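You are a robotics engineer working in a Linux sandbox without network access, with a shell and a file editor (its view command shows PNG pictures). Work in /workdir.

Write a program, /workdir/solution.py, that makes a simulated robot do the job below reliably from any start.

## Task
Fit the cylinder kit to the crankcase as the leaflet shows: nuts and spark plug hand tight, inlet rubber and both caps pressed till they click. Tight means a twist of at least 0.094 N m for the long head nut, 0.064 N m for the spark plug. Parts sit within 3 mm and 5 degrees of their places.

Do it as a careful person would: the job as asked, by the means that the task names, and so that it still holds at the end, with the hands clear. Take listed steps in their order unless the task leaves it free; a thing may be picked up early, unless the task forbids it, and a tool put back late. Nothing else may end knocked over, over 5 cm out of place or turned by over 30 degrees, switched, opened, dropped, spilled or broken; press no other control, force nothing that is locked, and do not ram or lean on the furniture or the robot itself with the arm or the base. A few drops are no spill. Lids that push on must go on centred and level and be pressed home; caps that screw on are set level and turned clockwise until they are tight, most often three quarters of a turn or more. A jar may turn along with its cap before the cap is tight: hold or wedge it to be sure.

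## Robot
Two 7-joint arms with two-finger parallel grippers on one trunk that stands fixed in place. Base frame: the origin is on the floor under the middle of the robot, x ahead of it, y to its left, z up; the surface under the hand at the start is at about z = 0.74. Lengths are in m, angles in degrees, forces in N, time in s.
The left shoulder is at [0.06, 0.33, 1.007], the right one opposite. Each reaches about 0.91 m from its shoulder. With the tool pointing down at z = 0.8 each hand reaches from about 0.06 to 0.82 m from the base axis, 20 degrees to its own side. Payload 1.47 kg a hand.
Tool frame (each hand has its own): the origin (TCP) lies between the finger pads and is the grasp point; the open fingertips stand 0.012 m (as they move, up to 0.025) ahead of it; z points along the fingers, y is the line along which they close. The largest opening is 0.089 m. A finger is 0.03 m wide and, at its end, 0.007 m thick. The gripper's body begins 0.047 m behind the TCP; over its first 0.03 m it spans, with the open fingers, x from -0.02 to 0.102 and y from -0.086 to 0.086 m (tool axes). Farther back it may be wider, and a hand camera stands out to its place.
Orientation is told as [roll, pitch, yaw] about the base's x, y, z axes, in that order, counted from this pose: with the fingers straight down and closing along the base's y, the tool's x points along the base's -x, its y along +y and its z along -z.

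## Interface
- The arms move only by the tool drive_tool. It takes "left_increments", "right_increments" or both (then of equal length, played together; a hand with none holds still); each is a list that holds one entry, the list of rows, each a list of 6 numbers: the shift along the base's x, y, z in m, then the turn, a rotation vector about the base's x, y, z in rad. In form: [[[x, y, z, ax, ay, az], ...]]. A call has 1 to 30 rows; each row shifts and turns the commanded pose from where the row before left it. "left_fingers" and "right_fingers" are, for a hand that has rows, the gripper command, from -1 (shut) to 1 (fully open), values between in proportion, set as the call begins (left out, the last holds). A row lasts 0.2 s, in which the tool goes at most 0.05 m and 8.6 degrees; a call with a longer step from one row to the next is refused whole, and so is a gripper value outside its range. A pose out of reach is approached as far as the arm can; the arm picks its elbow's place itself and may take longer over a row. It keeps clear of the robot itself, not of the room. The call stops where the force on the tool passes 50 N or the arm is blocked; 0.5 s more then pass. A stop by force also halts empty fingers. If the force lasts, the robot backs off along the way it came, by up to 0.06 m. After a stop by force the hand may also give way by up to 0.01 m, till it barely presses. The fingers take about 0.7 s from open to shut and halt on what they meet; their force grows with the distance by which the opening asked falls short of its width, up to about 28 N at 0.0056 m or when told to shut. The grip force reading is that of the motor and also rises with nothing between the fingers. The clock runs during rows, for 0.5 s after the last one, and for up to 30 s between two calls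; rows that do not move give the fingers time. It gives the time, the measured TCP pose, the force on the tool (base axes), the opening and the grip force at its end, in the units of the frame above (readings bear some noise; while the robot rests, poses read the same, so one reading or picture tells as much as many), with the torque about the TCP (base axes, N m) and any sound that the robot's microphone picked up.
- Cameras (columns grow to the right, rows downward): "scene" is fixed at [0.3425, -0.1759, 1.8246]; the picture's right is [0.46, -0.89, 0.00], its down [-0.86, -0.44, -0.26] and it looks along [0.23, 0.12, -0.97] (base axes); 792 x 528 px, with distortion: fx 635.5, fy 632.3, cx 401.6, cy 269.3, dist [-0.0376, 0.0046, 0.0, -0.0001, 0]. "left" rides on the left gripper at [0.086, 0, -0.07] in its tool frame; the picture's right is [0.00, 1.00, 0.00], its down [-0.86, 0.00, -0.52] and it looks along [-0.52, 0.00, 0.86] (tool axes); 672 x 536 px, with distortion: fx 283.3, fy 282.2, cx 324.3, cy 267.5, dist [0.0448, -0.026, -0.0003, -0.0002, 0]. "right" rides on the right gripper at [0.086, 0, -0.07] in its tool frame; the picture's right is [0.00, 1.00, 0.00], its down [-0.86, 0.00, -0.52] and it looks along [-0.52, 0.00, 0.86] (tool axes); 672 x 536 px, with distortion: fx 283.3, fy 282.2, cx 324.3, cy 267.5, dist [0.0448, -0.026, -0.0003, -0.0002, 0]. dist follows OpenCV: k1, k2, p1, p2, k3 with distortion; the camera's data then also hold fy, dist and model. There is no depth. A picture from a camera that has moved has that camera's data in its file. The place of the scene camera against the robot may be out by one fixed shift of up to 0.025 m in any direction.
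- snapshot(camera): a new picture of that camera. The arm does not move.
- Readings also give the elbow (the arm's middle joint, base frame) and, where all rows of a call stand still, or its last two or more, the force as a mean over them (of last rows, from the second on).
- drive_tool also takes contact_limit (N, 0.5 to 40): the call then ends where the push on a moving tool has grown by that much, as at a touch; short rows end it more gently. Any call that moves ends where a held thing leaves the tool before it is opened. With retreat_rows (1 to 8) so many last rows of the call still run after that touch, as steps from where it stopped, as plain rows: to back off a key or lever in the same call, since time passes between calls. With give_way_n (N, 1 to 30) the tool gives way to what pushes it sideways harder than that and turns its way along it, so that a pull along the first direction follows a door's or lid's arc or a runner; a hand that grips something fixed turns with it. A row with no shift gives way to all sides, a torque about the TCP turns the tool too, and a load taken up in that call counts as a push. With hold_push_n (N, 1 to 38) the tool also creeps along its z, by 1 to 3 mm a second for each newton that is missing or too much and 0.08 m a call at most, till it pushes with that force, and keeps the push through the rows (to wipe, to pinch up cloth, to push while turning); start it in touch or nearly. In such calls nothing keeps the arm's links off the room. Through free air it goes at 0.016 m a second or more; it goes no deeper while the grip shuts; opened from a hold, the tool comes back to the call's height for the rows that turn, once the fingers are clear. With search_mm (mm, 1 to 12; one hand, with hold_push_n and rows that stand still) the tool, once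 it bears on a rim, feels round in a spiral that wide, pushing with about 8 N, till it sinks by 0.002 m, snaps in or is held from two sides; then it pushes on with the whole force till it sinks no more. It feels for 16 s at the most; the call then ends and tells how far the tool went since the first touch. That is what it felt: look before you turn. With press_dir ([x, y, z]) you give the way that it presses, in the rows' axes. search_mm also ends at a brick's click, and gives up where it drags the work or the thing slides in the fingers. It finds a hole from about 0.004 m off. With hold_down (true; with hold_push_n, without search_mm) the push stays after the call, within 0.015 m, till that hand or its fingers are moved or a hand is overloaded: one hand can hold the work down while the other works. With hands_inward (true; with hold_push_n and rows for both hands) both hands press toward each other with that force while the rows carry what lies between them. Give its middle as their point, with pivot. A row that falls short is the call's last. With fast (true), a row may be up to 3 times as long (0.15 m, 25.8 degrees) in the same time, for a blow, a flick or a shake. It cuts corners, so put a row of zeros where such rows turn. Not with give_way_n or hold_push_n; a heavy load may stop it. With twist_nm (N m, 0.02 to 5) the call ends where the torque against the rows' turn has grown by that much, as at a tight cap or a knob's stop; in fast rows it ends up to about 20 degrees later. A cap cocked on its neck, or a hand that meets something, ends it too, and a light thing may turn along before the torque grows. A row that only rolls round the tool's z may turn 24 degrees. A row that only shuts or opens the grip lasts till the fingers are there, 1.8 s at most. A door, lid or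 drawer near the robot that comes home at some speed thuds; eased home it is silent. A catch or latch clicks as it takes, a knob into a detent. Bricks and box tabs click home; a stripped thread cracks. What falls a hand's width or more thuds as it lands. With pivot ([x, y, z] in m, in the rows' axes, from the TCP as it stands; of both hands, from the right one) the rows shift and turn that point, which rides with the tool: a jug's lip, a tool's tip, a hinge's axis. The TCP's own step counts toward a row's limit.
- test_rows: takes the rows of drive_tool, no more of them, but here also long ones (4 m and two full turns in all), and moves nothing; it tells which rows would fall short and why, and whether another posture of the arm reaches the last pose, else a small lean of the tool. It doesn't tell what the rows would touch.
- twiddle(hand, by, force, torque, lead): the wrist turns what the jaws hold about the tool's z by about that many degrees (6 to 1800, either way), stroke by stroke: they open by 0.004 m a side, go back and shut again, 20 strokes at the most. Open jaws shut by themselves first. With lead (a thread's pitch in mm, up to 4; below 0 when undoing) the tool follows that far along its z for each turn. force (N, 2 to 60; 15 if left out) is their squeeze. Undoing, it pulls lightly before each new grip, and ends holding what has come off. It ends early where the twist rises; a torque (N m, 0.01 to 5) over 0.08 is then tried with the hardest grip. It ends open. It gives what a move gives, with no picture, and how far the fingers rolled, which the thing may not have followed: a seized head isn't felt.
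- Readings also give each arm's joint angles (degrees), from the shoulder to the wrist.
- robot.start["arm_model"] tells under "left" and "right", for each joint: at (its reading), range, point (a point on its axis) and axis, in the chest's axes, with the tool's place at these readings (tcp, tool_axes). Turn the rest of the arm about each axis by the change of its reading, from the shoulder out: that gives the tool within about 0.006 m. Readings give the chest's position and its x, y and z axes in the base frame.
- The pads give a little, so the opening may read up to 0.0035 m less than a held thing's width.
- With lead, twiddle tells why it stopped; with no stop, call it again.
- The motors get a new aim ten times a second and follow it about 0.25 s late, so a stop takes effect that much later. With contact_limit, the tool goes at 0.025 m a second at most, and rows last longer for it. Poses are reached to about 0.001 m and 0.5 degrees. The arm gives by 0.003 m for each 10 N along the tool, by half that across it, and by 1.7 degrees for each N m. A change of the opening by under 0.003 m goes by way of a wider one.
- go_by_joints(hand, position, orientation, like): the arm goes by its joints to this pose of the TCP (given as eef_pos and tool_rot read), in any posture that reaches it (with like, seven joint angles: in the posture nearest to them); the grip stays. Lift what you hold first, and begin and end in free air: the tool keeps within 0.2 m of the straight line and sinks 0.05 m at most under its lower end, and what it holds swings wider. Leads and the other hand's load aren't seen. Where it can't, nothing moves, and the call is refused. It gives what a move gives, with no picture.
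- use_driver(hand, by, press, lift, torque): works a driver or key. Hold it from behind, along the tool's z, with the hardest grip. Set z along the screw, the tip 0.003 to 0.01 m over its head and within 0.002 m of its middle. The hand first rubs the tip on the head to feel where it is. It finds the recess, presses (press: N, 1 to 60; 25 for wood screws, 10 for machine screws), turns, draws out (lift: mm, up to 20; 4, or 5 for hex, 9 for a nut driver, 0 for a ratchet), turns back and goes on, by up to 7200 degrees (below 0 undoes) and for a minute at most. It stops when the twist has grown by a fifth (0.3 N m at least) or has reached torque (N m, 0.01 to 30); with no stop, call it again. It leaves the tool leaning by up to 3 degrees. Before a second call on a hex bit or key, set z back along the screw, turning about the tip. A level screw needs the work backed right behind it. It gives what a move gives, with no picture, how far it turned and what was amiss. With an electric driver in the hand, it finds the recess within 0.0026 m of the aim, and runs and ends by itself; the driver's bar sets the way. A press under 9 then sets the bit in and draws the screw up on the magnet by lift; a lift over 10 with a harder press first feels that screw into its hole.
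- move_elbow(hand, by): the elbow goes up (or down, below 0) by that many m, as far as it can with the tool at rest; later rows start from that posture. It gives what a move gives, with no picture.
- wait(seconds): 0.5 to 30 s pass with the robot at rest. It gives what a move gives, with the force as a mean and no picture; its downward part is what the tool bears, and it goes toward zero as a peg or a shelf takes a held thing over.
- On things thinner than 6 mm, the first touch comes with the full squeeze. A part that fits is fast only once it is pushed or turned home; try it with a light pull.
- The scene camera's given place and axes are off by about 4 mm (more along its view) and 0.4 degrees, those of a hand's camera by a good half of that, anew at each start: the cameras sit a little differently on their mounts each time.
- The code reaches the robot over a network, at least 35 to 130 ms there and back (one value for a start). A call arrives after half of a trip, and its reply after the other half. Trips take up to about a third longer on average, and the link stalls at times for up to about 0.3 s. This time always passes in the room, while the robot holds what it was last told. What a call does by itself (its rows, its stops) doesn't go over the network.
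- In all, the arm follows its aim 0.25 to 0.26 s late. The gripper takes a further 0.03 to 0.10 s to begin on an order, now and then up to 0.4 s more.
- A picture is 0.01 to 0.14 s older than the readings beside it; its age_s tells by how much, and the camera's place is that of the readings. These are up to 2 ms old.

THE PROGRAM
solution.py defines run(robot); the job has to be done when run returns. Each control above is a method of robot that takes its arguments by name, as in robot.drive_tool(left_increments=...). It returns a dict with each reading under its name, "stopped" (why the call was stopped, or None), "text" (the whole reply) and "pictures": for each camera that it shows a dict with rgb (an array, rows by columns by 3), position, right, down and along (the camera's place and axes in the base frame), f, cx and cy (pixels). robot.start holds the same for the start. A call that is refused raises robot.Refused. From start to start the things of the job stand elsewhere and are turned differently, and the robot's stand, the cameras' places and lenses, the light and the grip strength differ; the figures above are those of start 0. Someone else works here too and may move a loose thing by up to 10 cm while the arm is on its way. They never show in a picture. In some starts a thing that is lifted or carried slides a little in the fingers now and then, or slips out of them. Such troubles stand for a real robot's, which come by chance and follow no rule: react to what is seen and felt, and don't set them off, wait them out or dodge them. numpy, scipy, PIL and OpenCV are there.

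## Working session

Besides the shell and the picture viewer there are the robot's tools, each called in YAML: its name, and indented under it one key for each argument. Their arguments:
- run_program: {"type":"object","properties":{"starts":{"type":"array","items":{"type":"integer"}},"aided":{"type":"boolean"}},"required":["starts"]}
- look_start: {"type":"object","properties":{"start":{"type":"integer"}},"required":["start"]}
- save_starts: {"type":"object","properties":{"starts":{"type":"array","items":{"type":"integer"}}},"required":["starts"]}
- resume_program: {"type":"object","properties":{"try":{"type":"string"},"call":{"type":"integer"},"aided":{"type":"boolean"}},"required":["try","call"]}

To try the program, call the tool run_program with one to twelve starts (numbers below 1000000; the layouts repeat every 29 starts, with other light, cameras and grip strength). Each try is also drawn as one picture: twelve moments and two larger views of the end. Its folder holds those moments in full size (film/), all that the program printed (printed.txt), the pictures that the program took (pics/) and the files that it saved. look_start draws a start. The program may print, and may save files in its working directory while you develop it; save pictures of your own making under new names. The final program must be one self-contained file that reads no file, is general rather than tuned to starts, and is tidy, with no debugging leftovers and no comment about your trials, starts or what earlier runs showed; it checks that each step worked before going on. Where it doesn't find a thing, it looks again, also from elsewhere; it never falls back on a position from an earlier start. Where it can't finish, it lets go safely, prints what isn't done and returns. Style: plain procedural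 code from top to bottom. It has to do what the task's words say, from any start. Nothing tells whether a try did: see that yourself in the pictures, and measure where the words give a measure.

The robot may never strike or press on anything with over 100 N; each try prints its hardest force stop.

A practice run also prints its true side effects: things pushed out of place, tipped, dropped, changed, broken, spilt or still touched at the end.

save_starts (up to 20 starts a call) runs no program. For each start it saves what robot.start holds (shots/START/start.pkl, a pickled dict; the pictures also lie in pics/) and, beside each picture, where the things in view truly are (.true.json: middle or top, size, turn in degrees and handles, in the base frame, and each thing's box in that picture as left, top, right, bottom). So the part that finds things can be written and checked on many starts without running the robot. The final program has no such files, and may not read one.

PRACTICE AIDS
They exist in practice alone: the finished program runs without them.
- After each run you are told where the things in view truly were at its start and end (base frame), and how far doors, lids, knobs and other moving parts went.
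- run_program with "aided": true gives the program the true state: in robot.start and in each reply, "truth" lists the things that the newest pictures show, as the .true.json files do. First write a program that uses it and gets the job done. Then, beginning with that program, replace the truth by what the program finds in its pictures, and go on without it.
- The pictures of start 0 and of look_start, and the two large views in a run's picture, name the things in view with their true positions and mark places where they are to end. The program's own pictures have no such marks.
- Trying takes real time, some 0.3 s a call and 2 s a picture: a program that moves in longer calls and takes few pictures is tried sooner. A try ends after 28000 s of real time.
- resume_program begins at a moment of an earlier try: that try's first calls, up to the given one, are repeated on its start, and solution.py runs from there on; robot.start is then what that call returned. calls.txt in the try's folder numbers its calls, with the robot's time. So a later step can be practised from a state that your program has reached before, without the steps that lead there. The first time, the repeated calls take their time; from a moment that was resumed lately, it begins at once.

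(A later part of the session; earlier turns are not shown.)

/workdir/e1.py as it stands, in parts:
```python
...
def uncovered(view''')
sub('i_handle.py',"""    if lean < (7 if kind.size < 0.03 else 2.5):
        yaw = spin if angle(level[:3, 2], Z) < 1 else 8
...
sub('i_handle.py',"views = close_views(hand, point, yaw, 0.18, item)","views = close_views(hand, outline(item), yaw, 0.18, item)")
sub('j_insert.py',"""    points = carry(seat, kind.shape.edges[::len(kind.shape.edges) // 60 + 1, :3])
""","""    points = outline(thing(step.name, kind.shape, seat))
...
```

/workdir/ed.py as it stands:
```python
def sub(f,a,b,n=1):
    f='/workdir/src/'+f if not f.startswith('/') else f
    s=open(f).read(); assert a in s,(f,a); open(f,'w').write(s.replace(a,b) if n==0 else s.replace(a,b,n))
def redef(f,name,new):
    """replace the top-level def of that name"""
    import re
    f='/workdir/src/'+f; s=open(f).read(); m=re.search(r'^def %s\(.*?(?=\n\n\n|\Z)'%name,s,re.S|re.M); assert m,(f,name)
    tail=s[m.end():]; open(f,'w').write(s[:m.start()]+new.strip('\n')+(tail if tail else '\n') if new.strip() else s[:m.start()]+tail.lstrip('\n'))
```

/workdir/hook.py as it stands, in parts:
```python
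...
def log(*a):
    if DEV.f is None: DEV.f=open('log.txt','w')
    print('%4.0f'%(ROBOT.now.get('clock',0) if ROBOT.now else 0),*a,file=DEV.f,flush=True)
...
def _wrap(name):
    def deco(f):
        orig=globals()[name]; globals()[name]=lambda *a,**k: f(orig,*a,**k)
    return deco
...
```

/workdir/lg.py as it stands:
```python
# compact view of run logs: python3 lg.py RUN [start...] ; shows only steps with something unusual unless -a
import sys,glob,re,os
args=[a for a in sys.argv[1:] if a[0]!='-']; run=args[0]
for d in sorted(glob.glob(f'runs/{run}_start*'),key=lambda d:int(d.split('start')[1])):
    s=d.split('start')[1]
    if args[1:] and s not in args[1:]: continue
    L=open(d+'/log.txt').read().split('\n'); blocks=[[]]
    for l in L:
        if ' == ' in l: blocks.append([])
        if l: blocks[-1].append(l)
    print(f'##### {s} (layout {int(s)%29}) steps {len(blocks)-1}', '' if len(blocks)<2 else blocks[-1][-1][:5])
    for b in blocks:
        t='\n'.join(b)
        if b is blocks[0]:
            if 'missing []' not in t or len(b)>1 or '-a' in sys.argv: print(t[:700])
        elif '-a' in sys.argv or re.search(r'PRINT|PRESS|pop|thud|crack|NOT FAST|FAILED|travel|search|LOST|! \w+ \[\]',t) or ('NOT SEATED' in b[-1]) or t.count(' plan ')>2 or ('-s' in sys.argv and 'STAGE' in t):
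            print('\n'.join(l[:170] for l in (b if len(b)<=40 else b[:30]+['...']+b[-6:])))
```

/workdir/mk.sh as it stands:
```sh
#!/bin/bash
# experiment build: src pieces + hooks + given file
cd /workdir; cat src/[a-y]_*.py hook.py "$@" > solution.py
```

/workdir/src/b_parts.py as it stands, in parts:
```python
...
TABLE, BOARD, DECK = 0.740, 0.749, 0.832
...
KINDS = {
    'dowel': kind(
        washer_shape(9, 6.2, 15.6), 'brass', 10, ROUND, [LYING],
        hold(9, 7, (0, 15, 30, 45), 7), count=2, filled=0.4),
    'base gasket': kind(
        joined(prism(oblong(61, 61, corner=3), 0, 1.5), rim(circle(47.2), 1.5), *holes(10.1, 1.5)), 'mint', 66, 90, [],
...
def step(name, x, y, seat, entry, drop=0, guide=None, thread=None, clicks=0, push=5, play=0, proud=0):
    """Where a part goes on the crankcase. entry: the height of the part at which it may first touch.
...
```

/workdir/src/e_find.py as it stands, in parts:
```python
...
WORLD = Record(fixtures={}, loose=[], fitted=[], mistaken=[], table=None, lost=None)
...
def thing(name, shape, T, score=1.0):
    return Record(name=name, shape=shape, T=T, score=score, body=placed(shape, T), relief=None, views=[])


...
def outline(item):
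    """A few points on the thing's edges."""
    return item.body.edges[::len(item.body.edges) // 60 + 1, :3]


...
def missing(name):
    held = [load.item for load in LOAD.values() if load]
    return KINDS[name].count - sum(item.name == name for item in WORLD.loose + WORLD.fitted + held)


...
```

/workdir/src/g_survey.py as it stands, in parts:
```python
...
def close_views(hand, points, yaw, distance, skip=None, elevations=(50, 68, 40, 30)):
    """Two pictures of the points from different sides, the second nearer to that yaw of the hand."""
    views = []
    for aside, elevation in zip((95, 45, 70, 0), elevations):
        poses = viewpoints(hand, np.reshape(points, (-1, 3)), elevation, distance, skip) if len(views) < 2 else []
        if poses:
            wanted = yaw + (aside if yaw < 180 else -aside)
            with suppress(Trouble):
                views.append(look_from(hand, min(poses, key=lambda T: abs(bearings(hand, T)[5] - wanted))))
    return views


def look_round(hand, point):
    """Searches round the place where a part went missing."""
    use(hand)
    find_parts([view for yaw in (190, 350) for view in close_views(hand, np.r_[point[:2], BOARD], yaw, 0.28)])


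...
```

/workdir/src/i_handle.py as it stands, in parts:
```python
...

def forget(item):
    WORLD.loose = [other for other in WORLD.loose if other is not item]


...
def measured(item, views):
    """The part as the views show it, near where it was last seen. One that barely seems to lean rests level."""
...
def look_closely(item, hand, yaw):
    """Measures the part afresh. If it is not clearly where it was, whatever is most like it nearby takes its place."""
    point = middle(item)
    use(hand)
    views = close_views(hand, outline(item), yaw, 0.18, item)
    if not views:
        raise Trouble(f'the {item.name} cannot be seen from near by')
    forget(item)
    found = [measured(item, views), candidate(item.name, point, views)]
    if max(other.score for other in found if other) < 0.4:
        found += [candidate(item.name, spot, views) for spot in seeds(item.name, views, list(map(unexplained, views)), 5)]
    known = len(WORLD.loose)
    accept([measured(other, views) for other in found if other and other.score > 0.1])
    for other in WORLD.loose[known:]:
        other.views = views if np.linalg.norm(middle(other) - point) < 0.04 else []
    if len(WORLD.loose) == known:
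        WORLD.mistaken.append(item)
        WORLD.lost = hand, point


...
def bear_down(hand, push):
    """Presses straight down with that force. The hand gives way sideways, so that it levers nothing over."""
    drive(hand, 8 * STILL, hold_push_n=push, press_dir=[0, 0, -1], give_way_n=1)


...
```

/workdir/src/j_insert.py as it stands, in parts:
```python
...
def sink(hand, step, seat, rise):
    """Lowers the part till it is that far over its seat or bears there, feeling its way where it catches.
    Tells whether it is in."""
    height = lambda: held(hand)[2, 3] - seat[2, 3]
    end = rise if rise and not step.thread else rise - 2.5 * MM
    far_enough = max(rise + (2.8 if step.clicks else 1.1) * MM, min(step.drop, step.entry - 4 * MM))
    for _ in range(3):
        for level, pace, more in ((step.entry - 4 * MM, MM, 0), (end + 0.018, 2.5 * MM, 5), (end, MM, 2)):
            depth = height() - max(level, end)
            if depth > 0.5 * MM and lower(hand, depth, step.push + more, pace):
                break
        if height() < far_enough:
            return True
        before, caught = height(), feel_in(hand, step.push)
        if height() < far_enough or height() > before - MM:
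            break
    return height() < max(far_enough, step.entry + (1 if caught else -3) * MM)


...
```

```bash
cd /workdir && export OMP_NUM_THREADS=1 OPENBLAS_NUM_THREADS=1; cat > e2.py <<'E'
from ed import *
sub('j_insert.py',"""                break
        if height() < far_enough:
            return True
""","""                break
        if step.clicks and height() > far_enough:
            bear_down(hand, 6)
        if height() < far_enough:
            return True
""")
sub('i_handle.py',"""    if max(other.score for other in found if other) < 0.4:
        found +=""","""    if max(other.score for other in found if other) < 0.4:
        views += close_views(hand, outline(item), 360 - yaw, 0.18, elevations=(78, 58, 40, 30))
        found +=""")
sub('g_survey.py',"np.reshape(points, (-1, 3))","points")
sub('g_survey.py',"close_views(hand, np.r_[point[:2], BOARD], yaw, 0.28)","close_views(hand, np.array([[*point[:2], BOARD]]), yaw, 0.28)")
sub('k_main.py',"most=24","most=30")
E
python3 e2.py; cat > x13.py <<'E'

# ---- dev batch: go on after a failed step
@_wrap('fit_part')
def _(o,step):
    try: o(step)
    except Trouble as t:
        log('FAILED STEP',step.name)
        if step.name in ('barrel','head'): raise
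        for it in [i for i in WORLD.loose if i.name==step.name][:not missing(step.name)]:
            forget(it); WORLD.fixtures['left %d'%len(WORLD.fitted)]=it
        it=thing(step.name,KINDS[step.name].shape,WORLD.fixtures['crankcase'].T@step.seat); it.on_crankcase=step.seat; WORLD.fitted.append(it); WORLD.lost=None
E
cat smoke.py | head -50; cat f8.py; ls w
```

```text
# logic smoke test with a kinematic mock and faked perception
import sys,os,pickle,numpy as np
os.makedirs('/tmp/smoke',exist_ok=True); os.chdir('/tmp/smoke')
import glob
G={'__name__':'sol'}
for f in sorted(glob.glob('/workdir/src/[a-y]_*.py')): exec(compile(open(f).read(),f,'exec'),G)
src=open('/workdir/mock.py').read().split("if __name__")[0].replace('from dev import *','')
exec(src,G)
exec('''
import pickle
Mock.twiddle=lambda s,**a: s.read(**{'fingers rolled':2000},stopped='the twist at the wrist rose to the torque asked for')
def photograph(hand):
    T=tool(hand)
    return Record(hand=hand,rgb=np.zeros((536,672,3),np.float32),given=T@CAMERA_MOUNT,focal=np.array([283.,283]),centre=np.array([330.,268]),dist=np.zeros(5),gripper=gripper_shape(T,opening(hand)),free=np.ones((536,672)))
def prepare(v): return v
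def fit(shape,T,*a,**k): return Record(T=T,score=.8,evidence=1)
def colour_share(*a): return 1
def candidate(*a): return None
def holding(h): return True
def survey():
    Wd,M=pickle.load(open(f'/workdir/w/{START}.pkl','rb')); WORLD.fixtures,WORLD.table,WORLD.fitted=Wd.fixtures,Wd.table,[]
    WORLD.loose=[thing(i.name,KINDS[i.name].shape,i.T,i.score) for i in Wd.loose]
    CRANKCASE_SEEN.update(left=WORLD.fixtures['crankcase'].T,right=WORLD.fixtures['crankcase'].T)
''',G)
exec(compile(open('/workdir/hook.py').read().replace("pickle.dump(dict(png","0 and pickle.dump(dict(png"),'hook','exec'),G)
for s in sys.argv[1:]:
    G['START']=int(s); m=G['Mock'](); G['run'](m); print(s,'sim time',m.t,'calls',G['DEV'].calls,'pics',G['DEV'].n)
# whole perception offline on saved surveys -> w/N.pkl
from f7 import *

def setup(s):
    reset(); vs,ov=views_of(s)
    WORLD.fixtures['crankcase']=c=find_crankcase(ov); find_surroundings(ov)
    for h in ('right','left'):
        t=WORLD.fixtures['crankcase']
        if bearings(h,t.T)[0]>0.66: t=WORLD.fixtures[h+' board']
        fit(t.shape,t.T,[v for v in vs if v.hand==h],(5,5,1,.2,.2,3),(8,6,4,3,2,1.5,1,1,1),calibrate=True)
    for k,t in WORLD.fixtures.items(): WORLD.fixtures[k]=fit_fixture(k,t.shape,[t.T],vs)
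    return vs,c
from truthlib import truth
def report(s):
    tr=truth(s%29); out=[]
    for name in KINDS:
        its=[c for c in WORLD.loose if c.name==name]; o=[]
        for c in its:
            ts=[x for x in tr if x.name==name]; f=''
            if ts:
                x=min(ts,key=lambda x:np.linalg.norm(middle(c)-x.centre)); d=np.linalg.norm(middle(c)-x.centre)*1000
                dy=wrap(heading(c.T[:3,0])-heading(x.T[:3,0]),KINDS[name].symmetry); dt=angle(c.T[:3,2],Z)-x.tilt
                if d>(13 if x.tilt>30 or name=='barrel' else 5) and len(ts)==KINDS[name].count: f+=' D%.0f'%d
                if abs(dt)>5 and d<20: f+=' T%.0f'%dt
                if abs(dy)>5 and KINDS[name].symmetry>60 and x.tilt<30: f+=' Y%.0f'%dy
            o.append('%.0f%s'%(c.score*100,f))
        if missing(name) or any(' ' in x for x in o) or min(c.score for c in its)<0.4: out.append(name.split()[-1][:4]+':'+','.join(o)+(' MISSING' if missing(name) else ''))
    return ' '.join(out)
if __name__=='__main__':
  for s in map(int,sys.argv[1:]):
    vs,c=setup(s); t=time.time(); find_parts(vs); T=WORLD.table
    print(s,'%.0fs c0 %.2f'%(time.time()-t,c.score),*['%.2f'%v.score for v in WORLD.fixtures.values()],'tab %.2f %.2f %.2f |'%(T.front,T.left,T.left-T.right),report(s),flush=True)
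    for i in everything(): i.relief=None
    pickle.dump((WORLD,MOUNT_ERROR),open(f'w/{s}.pkl','wb'))
0.pkl
1.pkl
10.pkl
11.pkl
12.pkl
13.pkl
14.pkl
15.pkl
16.pkl
17.pkl
18.pkl
19.pkl
2.pkl
20.pkl
21.pkl
22.pkl
23.pkl
24.pkl
25.pkl
26.pkl
27.pkl
28.pkl
29.pkl
3.pkl
31.pkl
34.pkl
35.pkl
36.pkl
38.pkl
39.pkl
4.pkl
40.pkl
41.pkl
45.pkl
47.pkl
5.pkl
50.pkl
52.pkl
55.pkl
6.pkl
7.pkl
8.pkl
87.pkl
88.pkl
89.pkl
9.pkl
90.pkl
91.pkl
92.pkl
93.pkl
94.pkl
95.pkl
96.pkl
97.pkl
98.pkl
loads.pk
```

```bash
cd /workdir && export OMP_NUM_THREADS=1 OPENBLAS_NUM_THREADS=1; cat > e3.py <<'E'
from ed import *
sub('i_handle.py',"""        views += close_views(hand, outline(item), 360 - yaw, 0.18, elevations=(78, 58, 40, 30))
""","")
sub('i_handle.py',"""    forget(item)
    found = [measured""","""    if measured(item, views).score < 0.4:
        views += close_views(hand, outline(item), 360 - yaw, 0.18, item, (78, 58, 40, 30))
    forget(item)
    found = [measured""")
E
python3 e3.py; (timeout 280 python3 f8.py 89 90 93 > /tmp/f8a.txt 2>&1 &) ; timeout 250 python3 smoke.py 88; tail -5 /tmp/smoke/log.txt; sleep 20; cat /tmp/f8a.txt; ./mk.sh x13.py
```

```text
88 sim time 1080.800000000063 calls 732 pics 103
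1066    bear 14 dz 0.0 [0. 0. 0.] clicks 0
1069    bear 18 dz 0.0 [0. 0. 0.] clicks 0
1071    bear 22 dz 0.0 [0. 0. 0.] clicks 0
1073    bear 26 dz 0.0 [0. 0. 0.] clicks 0
1075 PRINT Not done: the inlet rubber or a cap was not heard to click.
89 21s c0 0.32 0.69 0.85 0.55 0.60 tab 0.35 0.55 1.20 | dowe:45,37
90 25s c0 0.53 0.72 0.77 0.55 0.61 tab 0.40 0.45 1.19 | nut:46,40,37,24 plug:28
```

```bash
cd /workdir && cat /tmp/f8a.txt
```

```text
89 21s c0 0.32 0.69 0.85 0.55 0.60 tab 0.35 0.55 1.20 | dowe:45,37
90 25s c0 0.53 0.72 0.77 0.55 0.61 tab 0.40 0.45 1.19 | nut:46,40,37,24 plug:28
```

run_program:
  starts: [135,110,115,119]

```text
start 135: the program ran to its end; ended at 3477 s after 1268 calls; force stops 0; side effects: none; picture: runs/034_start135/film.png
truly, at the start (base frame, m): crankcase stand middle [0.658, 0.012, 0.833], turned -67.0 degrees; hollow dowel middle [0.662, 0.417, 0.748], turned -56.0 degrees; hollow dowel middle [0.698, 0.163, 0.744], turned 6.0 degrees; green base gasket middle [0.507, 0.231, 0.758], turned -90.0 degrees; cylinder barrel middle [0.627, 0.237, 0.791], turned -90.0 degrees; copper head gasket middle [0.557, 0.345, 0.758], turned -90.0 degrees; cylinder head middle [0.737, -0.163, 0.763], turned -176.0 degrees; head washer middle [0.495, -0.169, 0.758], turned -88.0 degrees; head washer middle [0.497, -0.211, 0.758], turned -88.0 degrees; head washer middle [0.498, -0.253, 0.758], turned -88.0 degrees; head washer middle [0.499, -0.295, 0.758], turned -88.0 degrees; reed valve block middle [0.767, 0.21, 0.758], turned 144.0 degrees; long head nut middle [0.47, -0.043, 0.753], turned 114.0 degrees; long head nut middle [0.472, 0.076, 0.753], turned 21.0 degrees; long head nut middle [0.602, -0.442, 0.753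], turned 94.0 degrees; long head nut middle [0.496, -0.354, 0.762], turned -171.0 degrees
truly, at the end (base frame, m): crankcase stand middle [0.657, 0.012, 0.833], turned -67.0 degrees; green base gasket middle [0.647, 0.038, 0.833], turned -157.0 degrees; cylinder barrel middle [0.638, 0.034, 0.861], turned -67.0 degrees; cylinder head middle [0.646, 0.038, 0.914], turned -68.0 degrees; reed valve block middle [0.679, -0.038, 0.808], turned -66.0 degrees; long head nut middle [0.616, 0.05, 0.931], turned -78.0 degrees; long head nut middle [0.532, -0.021, 0.753], turned -114.0 degrees; long head nut middle [0.658, 0.068, 0.931], turned 47.0 degrees; long head nut middle [0.634, 0.008, 0.931], turned -135.0 degrees; spark plug middle [0.646, 0.038, 0.948], turned -52.0 degrees; red plug cap middle [0.646, 0.038, 0.976], turned 1.0 degrees; inlet rubber middle [0.679, -0.037, 0.838], turned -66.0 degrees; yellow dust cap middle [0.679, -0.037, 0.855], turned 11.0 degrees

start 110: the program ran to its end; ended at 4593 s after 2260 calls; force stops 0; side effects: none; picture: runs/034_start110/film.png
truly, at the start (base frame, m): crankcase stand middle [0.657, 0.17, 0.833], turned -94.0 degrees; hollow dowel middle [0.413, 0.428, 0.748], turned -15.0 degrees; hollow dowel middle [0.711, 0.384, 0.757], turned -89.0 degrees; green base gasket middle [0.499, 0.357, 0.758], turned -92.0 degrees; cylinder barrel middle [0.62, 0.36, 0.791], turned -92.0 degrees; copper head gasket middle [0.552, 0.469, 0.758], turned -92.0 degrees; cylinder head middle [0.635, -0.076, 0.768], turned -67.0 degrees; head washer middle [0.46, -0.023, 0.758], turned -88.0 degrees; head washer middle [0.461, -0.065, 0.758], turned -88.0 degrees; head washer middle [0.463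, -0.107, 0.758], turned -88.0 degrees; head washer middle [0.465, -0.149, 0.758], turned -88.0 degrees; reed valve block middle [0.488, 0.282, 0.756], turned 117.0 degrees; long head nut middle [0.53, 0.189, 0.753], turned -28.0 degrees; long head nut middle [0.76, -0.134, 0.753], turned -153.0 degrees; long head nut middle [0.501, -0.071, 0.762], turned 62.0 degrees; long head nut middle [0.778, 0.065, 0.753], turned 11.0 degrees
truly, at the end (base frame, m): crankcase stand middle [0.657, 0.17, 0.833], turned -94.0 degrees; green base gasket middle [0.649, -0.303, 0.741], turned 87.0 degrees; cylinder barrel middle [0.649, 0.199, 0.859], turned -93.0 degrees; cylinder head middle [0.659, 0.198, 0.913], turned -94.0 degrees; reed valve block middle [0.654, 0.116, 0.808], turned 85.0 degrees; long head nut middle [0.637, 0.222, 0.929], turned -155.0 degrees; long head nut middle [0.634, 0.176, 0.929], turned 144.0 degrees; long head nut middle [0.683, 0.219, 0.931], turned 146.0 degrees; spark plug middle [0.559, -0.048, 0.758], turned 23.0 degrees; red plug cap middle [0.659, 0.198, 0.951], turned -74.0 degrees; inlet rubber middle [0.654, 0.116, 0.839], turned -97.0 degrees; yellow dust cap middle [0.654, 0.116, 0.856], turned 129.0 degrees

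start 115: the program ran to its end; ended at 2231 s after 893 calls; force stops 0; side effects: none; picture: runs/034_start115/film.png
truly, at the start (base frame, m): crankcase stand middle [0.426, 0.024, 0.833], turned 180.0 degrees; hollow dowel middle [0.622, 0.256, 0.757], turned 107.0 degrees; hollow dowel middle [0.355, 0.387, 0.744], turned -96.0 degrees; green base gasket middle [0.418, 0.26, 0.758], turned -90.0 degrees; cylinder barrel middle [0.697, 0.413, 0.782], turned -17.0 degrees; copper head gasket middle [0.468, 0.374, 0.758], turned -90.0 degrees; cylinder head middle [0.701, -0.298, 0.753], turned -98.0 degrees; head washer middle [0.395, -0.11, 0.758], turned -90.0 degrees; head washer middle [0.395, -0.152, 0.758], turned -90.0 degrees; head washer middle [0.395, -0.194, 0.758], turned -90.0 degrees; head washer middle [0.395, -0.236, 0.758], turned -90.0 degrees; reed valve block middle [0.324, 0.176, 0.756], turned 106.0 degrees; long head nut middle [0.628, -0.207, 0.762], turned 56.0 degrees; long head nut middle [0.49, -0.327, 0.753], turned 170.0 degrees; long head nut middle [0.531, 0.146, 0.753], turned 111.0 degrees; long head nut middle [0.565, -0.06, 0.746], turned -45.0 degrees
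truly, at the end (base frame, m): crankcase stand middle [0.426, 0.024, 0.833], turned 180.0 degrees; green base gasket middle [0.454, 0.024, 0.833], turned 0.0 degrees; cylinder barrel middle [0.454, 0.033, 0.861], turned 180.0 degrees; cylinder head middle [0.455, 0.024, 0.914], turned 0.0 degrees; reed valve block middle [0.372, 0.024, 0.808], turned -1.0 degrees; long head nut middle [0.431, 0.001, 0.931], turned 103.0 degrees; long head nut middle [0.477, 0.046, 0.931], turned 21.0 degrees; long head nut middle [0.431, 0.047, 0.931], turned 49.0 degrees; long head nut middle [0.477, 0.0, 0.931], turned 125.0 degrees; spark plug middle [0.455, 0.024, 0.948], turned 46.0 degrees; red plug cap middle [0.455, 0.024, 0.976], turned 63.0 degrees; inlet rubber middle [0.372, 0.024, 0.838], turned 179.0 degrees; yellow dust cap middle [0.372, 0.024, 0.855], turned -51.0 degrees

start 119: the program ran to its end; ended at 2789 s after 1231 calls; force stops 0; side effects: none; picture: runs/034_start119/film.png
truly, at the start (base frame, m): crankcase stand middle [0.56, -0.023, 0.833], turned -1.0 degrees; hollow dowel middle [0.507, 0.403, 0.748], turned -143.0 degrees; hollow dowel middle [0.617, 0.125, 0.748], turned 124.0 degrees; green base gasket middle [0.518, 0.21, 0.758], turned -90.0 degrees; cylinder barrel middle [0.729, 0.164, 0.791], turned 82.0 degrees; copper head gasket middle [0.568, 0.324, 0.758], turned -90.0 degrees; cylinder head middle [0.806, -0.319, 0.753], turned -88.0 degrees; head washer middle [0.495, -0.16, 0.758], turned -90.0 degrees; head washer middle [0.495, -0.202, 0.758], turned -90.0 degrees; head washer middle [0.495, -0.244, 0.758], turned -90.0 degrees; head washer middle [0.495, -0.286, 0.758], turned -90.0 degrees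; reed valve block middle [0.648, 0.418, 0.756], turned 126.0 degrees; long head nut middle [0.755, 0.086, 0.753], turned -161.0 degrees; long head nut middle [0.467, -0.249, 0.762], turned 164.0 degrees; long head nut middle [0.455, -0.133, 0.753], turned -57.0 degrees; long head nut middle [0.465, -0.286, 0.762], turned 33.0 degrees
truly, at the end (base frame, m): crankcase stand middle [0.56, -0.023, 0.833], turned -1.0 degrees; cylinder barrel middle [0.532, -0.032, 0.861], turned -1.0 degrees; cylinder head middle [0.532, -0.023, 0.914], turned -1.0 degrees; head washer middle [0.494, -0.168, 0.756], turned -57.0 degrees; head washer middle [0.556, 0.0, 0.916], turned 161.0 degrees; head washer middle [0.554, -0.045, 0.916], turned -174.0 degrees; reed valve block middle [0.614, -0.023, 0.808], turned -1.0 degrees; long head nut middle [0.51, 0.001, 0.929], turned -54.0 degrees; long head nut middle [0.556, 0.0, 0.931], turned -9.0 degrees; long head nut middle [0.555, -0.046, 0.931], turned 109.0 degrees; long head nut middle [0.509, -0.045, 0.931], turned 71.0 degrees; spark plug middle [0.532, -0.023, 0.948], turned 96.0 degrees; red plug cap middle [0.532, -0.023, 0.976], turned -105.0 degrees; inlet rubber middle [0.614, -0.024, 0.838], turned -1.0 degrees; yellow dust cap middle [0.614, -0.024, 0.855], turned -128.0 degrees
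```

```bash
cd /workdir; python3 lg.py 034 135 119 115 | cut -c1-150
```

```text
##### 115 (layout 28) steps 19 2225 
 610 == 8 washer call 349
 619   look washer r #72 was 0.50 now 0.69 [ 394.6 -151.9  757.2] y-0 t0.0 moved [-0.4  0.5  0.2] 
 619   plan r hold 0 cost 2.3 tilt 30>30 rise 8
 636   take #73 still 0.47 w 22.7
 636 PRINT washer: the fingers missed the washer; trying again
 653   look washer l #75 was 0.59 now 0.56 [ 395.8 -108.8  757. ] y-0 t0.0 moved [ 1.   1.3 -0.1] 
 653   plan l hold 0 cost 2.8 tilt 30>30 rise 8
 665   take #76 still 0.42 w 14.1 shift [-0.  -0.1  0.3] off [-0.9  0.6 -0. ]
 671   load #77 SLID [-0.2 -0.  -1.2  3.5] w 14.1
 677    lower 4  [ 0.5 -0.3  7.8] F [-0.6 -0.5 -0.1]
 680   sight #78 n1 0.16 [ 0.  -0.4  0.1] tilt 0.5 NOT SEATED
 688   sight #80 n3 0.63 [ 0.  -0.4 -0.6] tilt 0.4 ok
1383 == 13 nut call 556
1404   look nut l #110 was 0.45 now 0.42 [566.3 -72.5 746.6] y-173 t90.0 moved [-2.1  0.7 -0.5] 
1404   plan l hold (0, 0) cost 15.5 tilt 0>0 STAGE [586.1   8.7 746.5] y-173 t90.0
1430   take #111 still 0.41 w 14.9 shift [-0.4 -0.1  0. ] off [ 0.2  0.6 -0.2]
1441    lower 8 STOP [ 155.5  -39.  -170.9] F [-0.1 -0.3  1.2]
1470   look nut l #116 was 1.00 now 0.39 [586.2   7.4 746.7] y-173 t90.0 moved [-0.2 -0.5  0.1] 
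1470   plan l hold (0, 55) cost 8.3 tilt 55>35 STAGE [580.  94. 740.] y-75 t0.0
1490   take #117 still 0.59 w 14.8 shift [-0.   0.2 -0.1] off [ 0.9 -0.9  0.3]
1507    lower 8 STOP [ 149.5   45.5 -176.9] F [-0.4 -0.4 -0.6]
1525   look nut r #120 was 1.00 now 0.42 [580.4  92.2 740. ] y48 t0.0 moved [-0.  -0.2 -0.6] 
1525   plan r hold 0 cost 0.0 tilt 0>0 rise 0
1541   take #121 still 0.54 w 13.3 shift [-0.1  0.2  0.1] off [0.2 1.8 0.2]
1550    lower 5 STOP [0.2 0.1 6.2] F [-0.7  0.9  0.7]
1609    twiddle 1060.0 7  z 130.0
1682    twiddle 1032.0 8 the twist at the wrist rose to the torque asked for z 127.5
1685   sight #123 n1 0.46 [ 0.  -0.4  1.2] tilt 1.3 ok
1916 == 17 inlet rubber call 736
1926   look rubber l #140 was 0.62 now 0.64 [406.9 334.  756.1] y88 t0.0 moved [-0.1 -0.3  0.1] 
1926   plan l hold 12 cost 0.7 tilt 15>15 rise 0
1941   take #141 still 0.68 w 29.1 shift [ 0.1  0.1 -0.1] off [-0.4 -0.  -0. ]
1957    lower 7 STOP [-2.2  0.2  6.5] F [-0.1  0.2  0.1]
1959    bear 6 dz -0.3 [-1.3 -0.7  6.2] F [-1.   0.6  7.4] clicks 1
1968    feel [-1.7  1.4  5.2] F [ 1.2 -0.7  0.1] it sank and bears again, or is held from
1969    lower 3 STOP [-1.6  1.4  5.2] F [ 0.9 -0.9  0.5]
1971    bear 6 dz -0.3 [-1.   1.3  4.9] F [-0.1  0.5  4.5] clicks 1
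1982    feel [ 0.3 -1.4  4.4] F [-0.2  0.6  1.9] it sank and bears again, or is held from
1984    bear 6 dz -0.1 [ 1.  -1.4  4.4] F [-0.2  0.9  4.9] clicks 1
1987    bear 9 dz -0.2 [ 1.2 -1.3  4.2] F [ 1.6 -0.2  7.6] clicks 1
1989    bear 12 dz -0.4 [ 1.7 -1.5  3.8] F [-0.2  0.3 11.1] clicks 1
1991    bear 14 dz 0.0 [ 2.1 -1.5  3.8] F [ 0.6 -0.2 12.8] clicks 1
1994    bear 17 dz -2.0 [ 2.1 -1.7  1.8] F [ 0.4  0.3 15. ] clicks 1
1997   NOT FAST
1997   sight #143 n1 0.49 [-0.1 -0.8  4.9] tilt 6.5 NOT SEATED
2005   sight #145 n3 0.40 [-0.2 -0.7  6. ] tilt 3.3 NOT SEATED
2014   sight #147 n5 0.41 [-0.5 -1.1  6.4] tilt 3.3 NOT SEATED
2056   look rubber r #149 was 0.41 now 0.54 [369.4  24.2 830.4] y-178 t11.2 moved [-1.6  1.  -0.6] 
2056   plan r hold 12 cost 28.1 tilt 4>15 STAGE [600.   22.  746.8] y-75 t0.0
2085   take #150 still 0.62 w 28.8 shift [ 0.3 -0.8 -0.5] off [ 1.3 -1.   0.2]
2100    lower 8 STOP [228.1  -2.4 -77.2] F [-0.6 -0.1  0.2]
2112   look rubber r #153 was 1.00 now 0.53 [599.5  21.5 746.9] y-72 t0.0 moved [-0.3 -0.3 -0.6] 
2112   plan r hold 42 cost 1.3 tilt 15>15 rise 0
2128   take #154 still 0.51 w 28.7 shift [ 0.3 -0.1  0.4] off [ 0.3 -0.6  0.3]
2144    lower 7 STOP [0.8 1.2 5.2] F [-1.  -0.3 -0.9]
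2146    bear 6 dz -3.6 [-0.3 -0.2  1.6] F [-0.9 -0.5  2.3] clicks 1
2148    ! drive_tool ['heard: snap'] 
2148    bear 6 dz -1.0 [-0.3  0.3  0.6] F [-0.1  0.4  5.5] clicks 2
2152   sight #156 n1 0.53 [ 0.2  0.2 -0. ] tilt 0.6 ok
2152 == 18 inlet cap call 844
2164   look et cap r #158 was 0.70 now 0.47 [ 508.6 -205.4  749.2] y-0 t0.0 moved [-0.1  1.5 -0.3] 
2164   plan r hold 0 cost 0.6 tilt 0>0 rise 0
2167   take #159 still 0.09 w 42.8
2167 PRINT inlet cap: the inlet cap is no longer where it was; trying again
2182   look et cap l #161 was 0.47 now 0.71 [ 508.9 -205.8  749.2] y-0 t0.0 moved [ 0.3 -0.5 -0. ] 
2182   plan l hold 0 cost 1.2 tilt 0>0 rise 0
2196   take #162 still 0.70 w 34.4 shift [-0.1  0.   0.1] off [-1.4  0.5  0.1]
2212    lower 6 STOP [ 0.3 -0.8  8.3] F [0.  0.5 0.2]
2214    bear 6 dz -7.1 [ 0.3 -0.3  1.2] F [ 0.1 -0.2  4.4] clicks 2
2217    bear 6 dz 0.0 [ 0.4 -0.2  1.2] F [-0.4  0.8  5.3] clicks 2
2219    bear 9 dz -0.2 [ 0.7 -0.6  1. ] F [-0.1  1.3  9.6] clicks 2
2221    ! drive_tool ['heard: snap'] 
2221    bear 12 dz -1.5 [ 0.6  0.  -0.5] F [-0.6 -0.7 11.4] clicks 3
2225   sight #164 n1 0.75 [-0.1 -0.2  1. ] tilt 0.5 ok
##### 119 (layout 3) steps 19 2782 
 477 == 7 washer call 297
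 488   look washer r #63 was 0.68 now 0.78 [ 495.  -160.3  757.5] y-0 t0.0 moved [-0.  -0.1  0.7] 
 488   plan r hold 0 cost 2.3 tilt 30>30 rise 8
 501   take #64 still 0.49 w 22.5
 501 PRINT washer: the fingers missed the washer; trying again
 524   look washer l #68 was 0.78 now 0.34 [ 492.2 -299.4  740. ] y-0 t0.0 moved [  -2.8 -139.1  -17.5] 
 538   look washer r #70 was 0.70 now 0.70 [ 494.7 -286.1  757.1] y-0 t0.0 moved [-0.2 -0.5  0.3] 
 538   plan r hold 1 cost 3.4 tilt 30>30 rise 8
 552   take #71 still 0.69 w 14.1 shift [ 0. -0. -0.] off [-0.  -0.1 -0. ]
 561    lower 3  [ 0.4 -1.1  9. ] F [-0.3  0.8 -1.4]
 562    lower 1  [ 0.3 -1.   8.9] F [-0.4 -0.8 -0.3]
 565   sight #73 n1 0.59 [0.6 0.5 4.4] tilt 0.5 NOT SEATED
 573   sight #75 n3 0.68 [-0.1  0.5  0.8] tilt 0.8 ok
 614 == 9 washer call 392
 626   look washer r #84 was 0.34 now 0.40 [ 492.4 -163.4  752.4] y0 t0.0 moved [  0.2 136.   12.4] 
 644   look washer r #88 was 0.40 now 0.30 [ 495.9 -162.7  749. ] y-0 t0.0 moved [ 3.5  0.6 -3.4] 
 644   plan r hold 5 cost 7.0 tilt 25>25 rise 7
 664    lower 4 STOP 
 670   take #89 still 0.14 w 23.3
 670 PRINT washer: the fingers missed the washer; trying again
 690   look washer r #93 was 0.30 now 0.18 [ 493.  -158.5  749.4] y0 t0.0 moved [-3.   4.2  0.4] 
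 690   plan r hold 6 cost 7.5 tilt 25>25 rise 7
 702   take #94 still 0.05 w 22.6
 702 PRINT washer: the washer is no longer where it was; trying again
 728   look washer l #98 was 0.18 now 0.27 [ 496.7 -161.1  750.1] y0 t7.0 moved [ 3.8 -2.7  0.7] 
 728   plan l hold 6 cost 7.0 tilt 18>25 rise 7
 740   take #99 still 0.07 w 22.3
 740 PRINT washer: the washer is no longer where it was; trying again
 767   look washer l #103 was 0.27 now 0.21 [ 496.8 -161.   750.3] y0 t0.0 moved [0.1 0.2 0.2] 
 767   plan l hold 4 cost 5.5 tilt 0>0 rise 14
 776   take #104 still 0.05 w 22.7
 776 PRINT washer: the washer is no longer where it was; trying again
 802   look washer r #108 was 0.21 now 0.21 [ 496.2 -161.8  749. ] y0 t0.0 moved [-0.6 -0.8 -1.3] 
 802   plan r hold 7 cost 8.9 tilt 38>38 rise 3
 810   take #109 still 0.08 w 22.2
 810 PRINT washer: the washer is no longer where it was; trying again
 839   look washer l #113 was 0.21 now 0.19 [ 497.7 -159.4  750.3] y0 t0.0 moved [1.5 2.4 1.3] 
 839   plan l hold 4 cost 7.2 tilt 0>0 rise 14
 852   take #114 still 0.08 w 23.1
 852 PRINT washer: the washer is no longer where it was; trying again
 880   look washer r #118 was 0.19 now 0.22 [583.3 176.1 747. ] y0 t19.5 moved [ 85.6 335.8  -3.3] 
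 903   look washer l #122 was 0.22 now 0.18 [425.2 445.9 743. ] y-0 t24.0 moved [-158.2  269.8   -4. ] 
 931   look washer l #126 was 0.18 LOST
...
1266   search near views 176 179 missing []
1290   look washer l #183 was 0.23 now 0.19 [ 497.5 -159.7  749. ] y-0 t0.0 moved [ 0.9  1.9 -0.4] 
1290   plan l hold 5 cost 10.5 tilt 25>25 rise 7
1302   take #184 still 0.04 w 22.3
1302 PRINT washer: the washer is no longer where it was; trying again
1302 FAILED STEP washer
2135 == 14 spark plug call 940
2178   look k plug r #220 was 0.28 now 0.29 [ 584.  -125.9  746.3] y129 t68.6 moved [ 0.   0.6 -3.9] 
2178   plan r hold (270, -18) cost 32.4 tilt 18>18 STAGE [ 592.  -211.   754.9] y129 t68.6
2212   take #221 still 0.38 w 21.6 shift [ 0.1 -0.1  0.2] off [ 1.4  1.2 -0.2]
2222    lower 8 STOP [  81.3 -212.8 -161.7] F [-0.4 -0.4  1. ]
2248   look k plug r #226 was 1.00 now 0.37 [ 597.3 -202.3  762.2] y-169 t97.0 moved [ 6.4 11.8 -5.4] 
2248   plan r hold (90, 0) cost 15.5 tilt 0>0 STAGE [478.8  87.7 753.2] y-49 t97.0
2281   take #227 still 0.43 w 65.1 shift [0.1 0.1 0.2] off [-0.9  0.1 -0.3]
2295    lower 8 STOP [ -29.3   85.8 -163.5] F [-0.4  0.4  1.4]
2335   look k plug l #232 was 1.00 now 0.28 [480.5  86.8 753.7] y-48 t98.2 moved [-0.  -0.  -0.1] 
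2335   plan l hold (180, -45) cost 8.4 tilt 45>53 STAGE [692.  94. 740.] y-60 t0.0
2362   take #233 still 0.51 w 12.0 shift [-0.   0.1 -0.2] off [ 0.4  0.1 -0.2]
2378    lower 8 STOP [ 181.3   92.3 -176.1] F [-1.2 -0.6  0.3]
2391   look k plug l #236 was 1.00 now 0.44 [690.6  93.4 740.2] y-63 t0.0 moved [-0.5  0.1 -0.6] 
2391   plan l hold 2 cost 0.0 tilt 0>0 rise 0
2404   take #237 still 0.36 w 12.0 shift [-0.  0. -0.] off [ 1.3  0.2 -0.2]
2413    lower 6  [ 0.4 -0.8  6.2] F [-0.1 -0.9 -0.6]
2482    twiddle 1250.0 8  z 145.5
2522    twiddle 254.0 5 the twist at the wrist rose to the torque asked for z 144.6
2525   sight #239 n1 0.35 [-0.2 -0.1  0.4] tilt 1.6 ok
2532   sight #241 n3 0.33 [-0.3 -0.2 -0.1] tilt 1.0 ok
##### 135 (layout 19) steps 19 3469 
 725 == 10 nut call 426
 766   look nut r #88 was 0.50 now 0.44 [ 495.4 -353.4  749.4] y38 t0.0 moved [-0.2 -0.1  0.2] 
 766   plan r hold 0 cost 11.0 tilt 0>0 STAGE [552. -70. 740.] y83 t0.0
 806   take #89 still 0.27 w 12.9 shift [ 0.1 -0.  -0.1] off [ 0.2  0.3 -0.1]
 819    lower 8 STOP [-106.6 -138.3 -176.3] F [0.4 0.  1.1]
 869   look nut l #92 was 1.00 now 0.48 [552.4 -70.5 740. ] y28 t0.0 moved [ 0.3  0.3 -0.2] 
 869   plan l hold 0 cost 11.0 tilt 0>0 STAGE [520. 114. 740.] y43 t0.0
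 910   take #93 still 0.26 w 13.3 shift [-0.  -0.2  0. ] off [-1.   1.4 -0.2]
 924    lower 8 STOP [-138.6   46.7 -176.7] F [-1.   0.8 -0.2]
 979   look nut r #98 was 0.43 now 0.46 [472.1  76.3 740.3] y52 t0.0 moved [-0.   0.2  0.1] 
 979   plan r hold 0 cost 11.7 tilt 0>0 STAGE [552. -70. 740.] y97 t0.0
1023    ! drive_tool [] stopped in row 6 (right hand): the held thing left the tool; the commanded pose is now the measured one
1023   take #99 still 0.42 w 6.8 shift [ 0.   0.  -0.1] off [-1.  -0.7  0.1]
1023 PRINT nut: the part slipped from the fingers; trying again
1037   search near views 100 103 missing []
1082   look nut l #105 was 1.00 now 0.51 [520.  114.2 740. ] y-13 t0.0 moved [-0.3 -0.1  0.2] 
1082   plan l hold 0 cost 11.7 tilt 0>0 STAGE [468. 126. 740.] y-133 t0.0
1126   take #106 still 0.50 w 13.0 shift [ 0. -0.  0.] off [ 0.6 -0.4 -0.1]
1136    lower 8 STOP [-189.8   58.  -176.5] F [ 0.5 -0.4 -0.5]
1180   look nut l #111 was 0.44 now 0.36 [469.1 -42.8 740. ] y26 t0.0 moved [-0.6  0.3 -0.7] 
1180   plan l hold 1 cost 11.7 tilt 15>15 STAGE [528. 118. 740.] y-124 t0.0
1221   take #112 still 0.51 w 13.2 shift [ 0. -0.  0.] off [-0.7  0.4 -0.3]
1234    lower 8 STOP [-130.    50.4 -176.6] F [ 0.6 -0.5  0.5]
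1276   look nut l #115 was 1.00 now 0.48 [529.  118.9 740.3] y56 t0.0 moved [0.2 1.1 0.4] 
1276   plan l hold 2 cost 11.8 tilt 15>15 STAGE [476. -82. 740.] y71 t0.0
1322   take #116 still 0.45 w 13.0 shift [ 0.   0.1 -0. ] off [ 1.2  0.6 -0. ]
1336    lower 8  [-182.1 -150.3 -176.3] F [-0.8  0.3  2.2]
1381   look nut r #119 was 0.46 now 0.49 [ 601.8 -441.6  740. ] y6 t0.0 moved [-0.3  0.1 -0.2] 
1381   plan r hold 2 cost 12.0 tilt 15>15 STAGE [576. -90. 740.] y141 t0.0
1424   take #120 still 0.49 w 12.9 shift [ 0.1 -0.1  0. ] off [-0.2  0.2  0.2]
...
2162    lower 8  [-170.  -140.9 -176.6] F [ 1.4 -0.2  1.8]
2206   look nut r #159 was 1.00 now 0.47 [488.4 -73.8 740.2] y87 t0.0 moved [-0.3 -0.3  0.4] 
2206   plan r hold 1 cost 12.7 tilt 15>15 STAGE [504.  42. 740.] y102 t0.0
2247   take #160 still 0.54 w 13.2 shift [0.1 0.2 0.4] off [ 0.1 -0.2  0. ]
2259    lower 8 STOP [-154.   -26.2 -175.7] F [ 0.4  0.4 -0.2]
2262 FAILED STEP nut
3131 == 16 reed block call 1086
3158   look  block l #202 was 0.51 now 0.53 [773.2 205.1 761.4] y-36 t66.8 moved [ 0.2 -0.7  0.1] 
3158   plan l hold (90, 8) cost 13.8 tilt 8>8 STAGE [491.   43.8 761.1] y39 t66.8
3188   take #203 still 0.52 w 38.0 shift [0.1 0.2 0. ] off [-1.1  1.3  0.1]
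3203    lower 8 STOP [-153.8    6.2 -190.6] F [0.3 0.5 0.2]
3227   look  block r #206 was 1.00 now 0.56 [492.6  43.3 761.1] y39 t66.8 moved [-0.4 -0.4 -0.2] 
3227   plan r hold (90, -8) cost 7.6 tilt 8>59 STAGE [564.  -82.  764.5] y120 t0.0
3246   take #207 still 0.70 w 38.0 shift [-0.2  0.3  0.2] off [-0.6 -0.5 -0.1]
3261    lower 8  [ -81.8 -119.6 -187.8] F [ 0.2 -1.   2.5]
3276   look  block r #210 was 1.00 now 0.64 [564.5 -81.9 764.5] y120 t0.0 moved [-0.4  0.1  0.4] 
3276   plan r hold 2 cost 1.6 tilt 15>15 rise 3
3289   take #211 still 0.72 w 38.1 shift [0.2 0.  0. ] off [0.1 0.3 0.2]
3298    lower 7 STOP [ 0.6  0.3 24.5] F [-0.7  0.2  0.2]
3304    feel [-0.1  2.1  1.7] F [0.1 0.1 0.2]  it sank and bears again, or is held fro
3307   sight #213 n1 0.60 [0.5 0.6 0.9] tilt 1.1 ok
```

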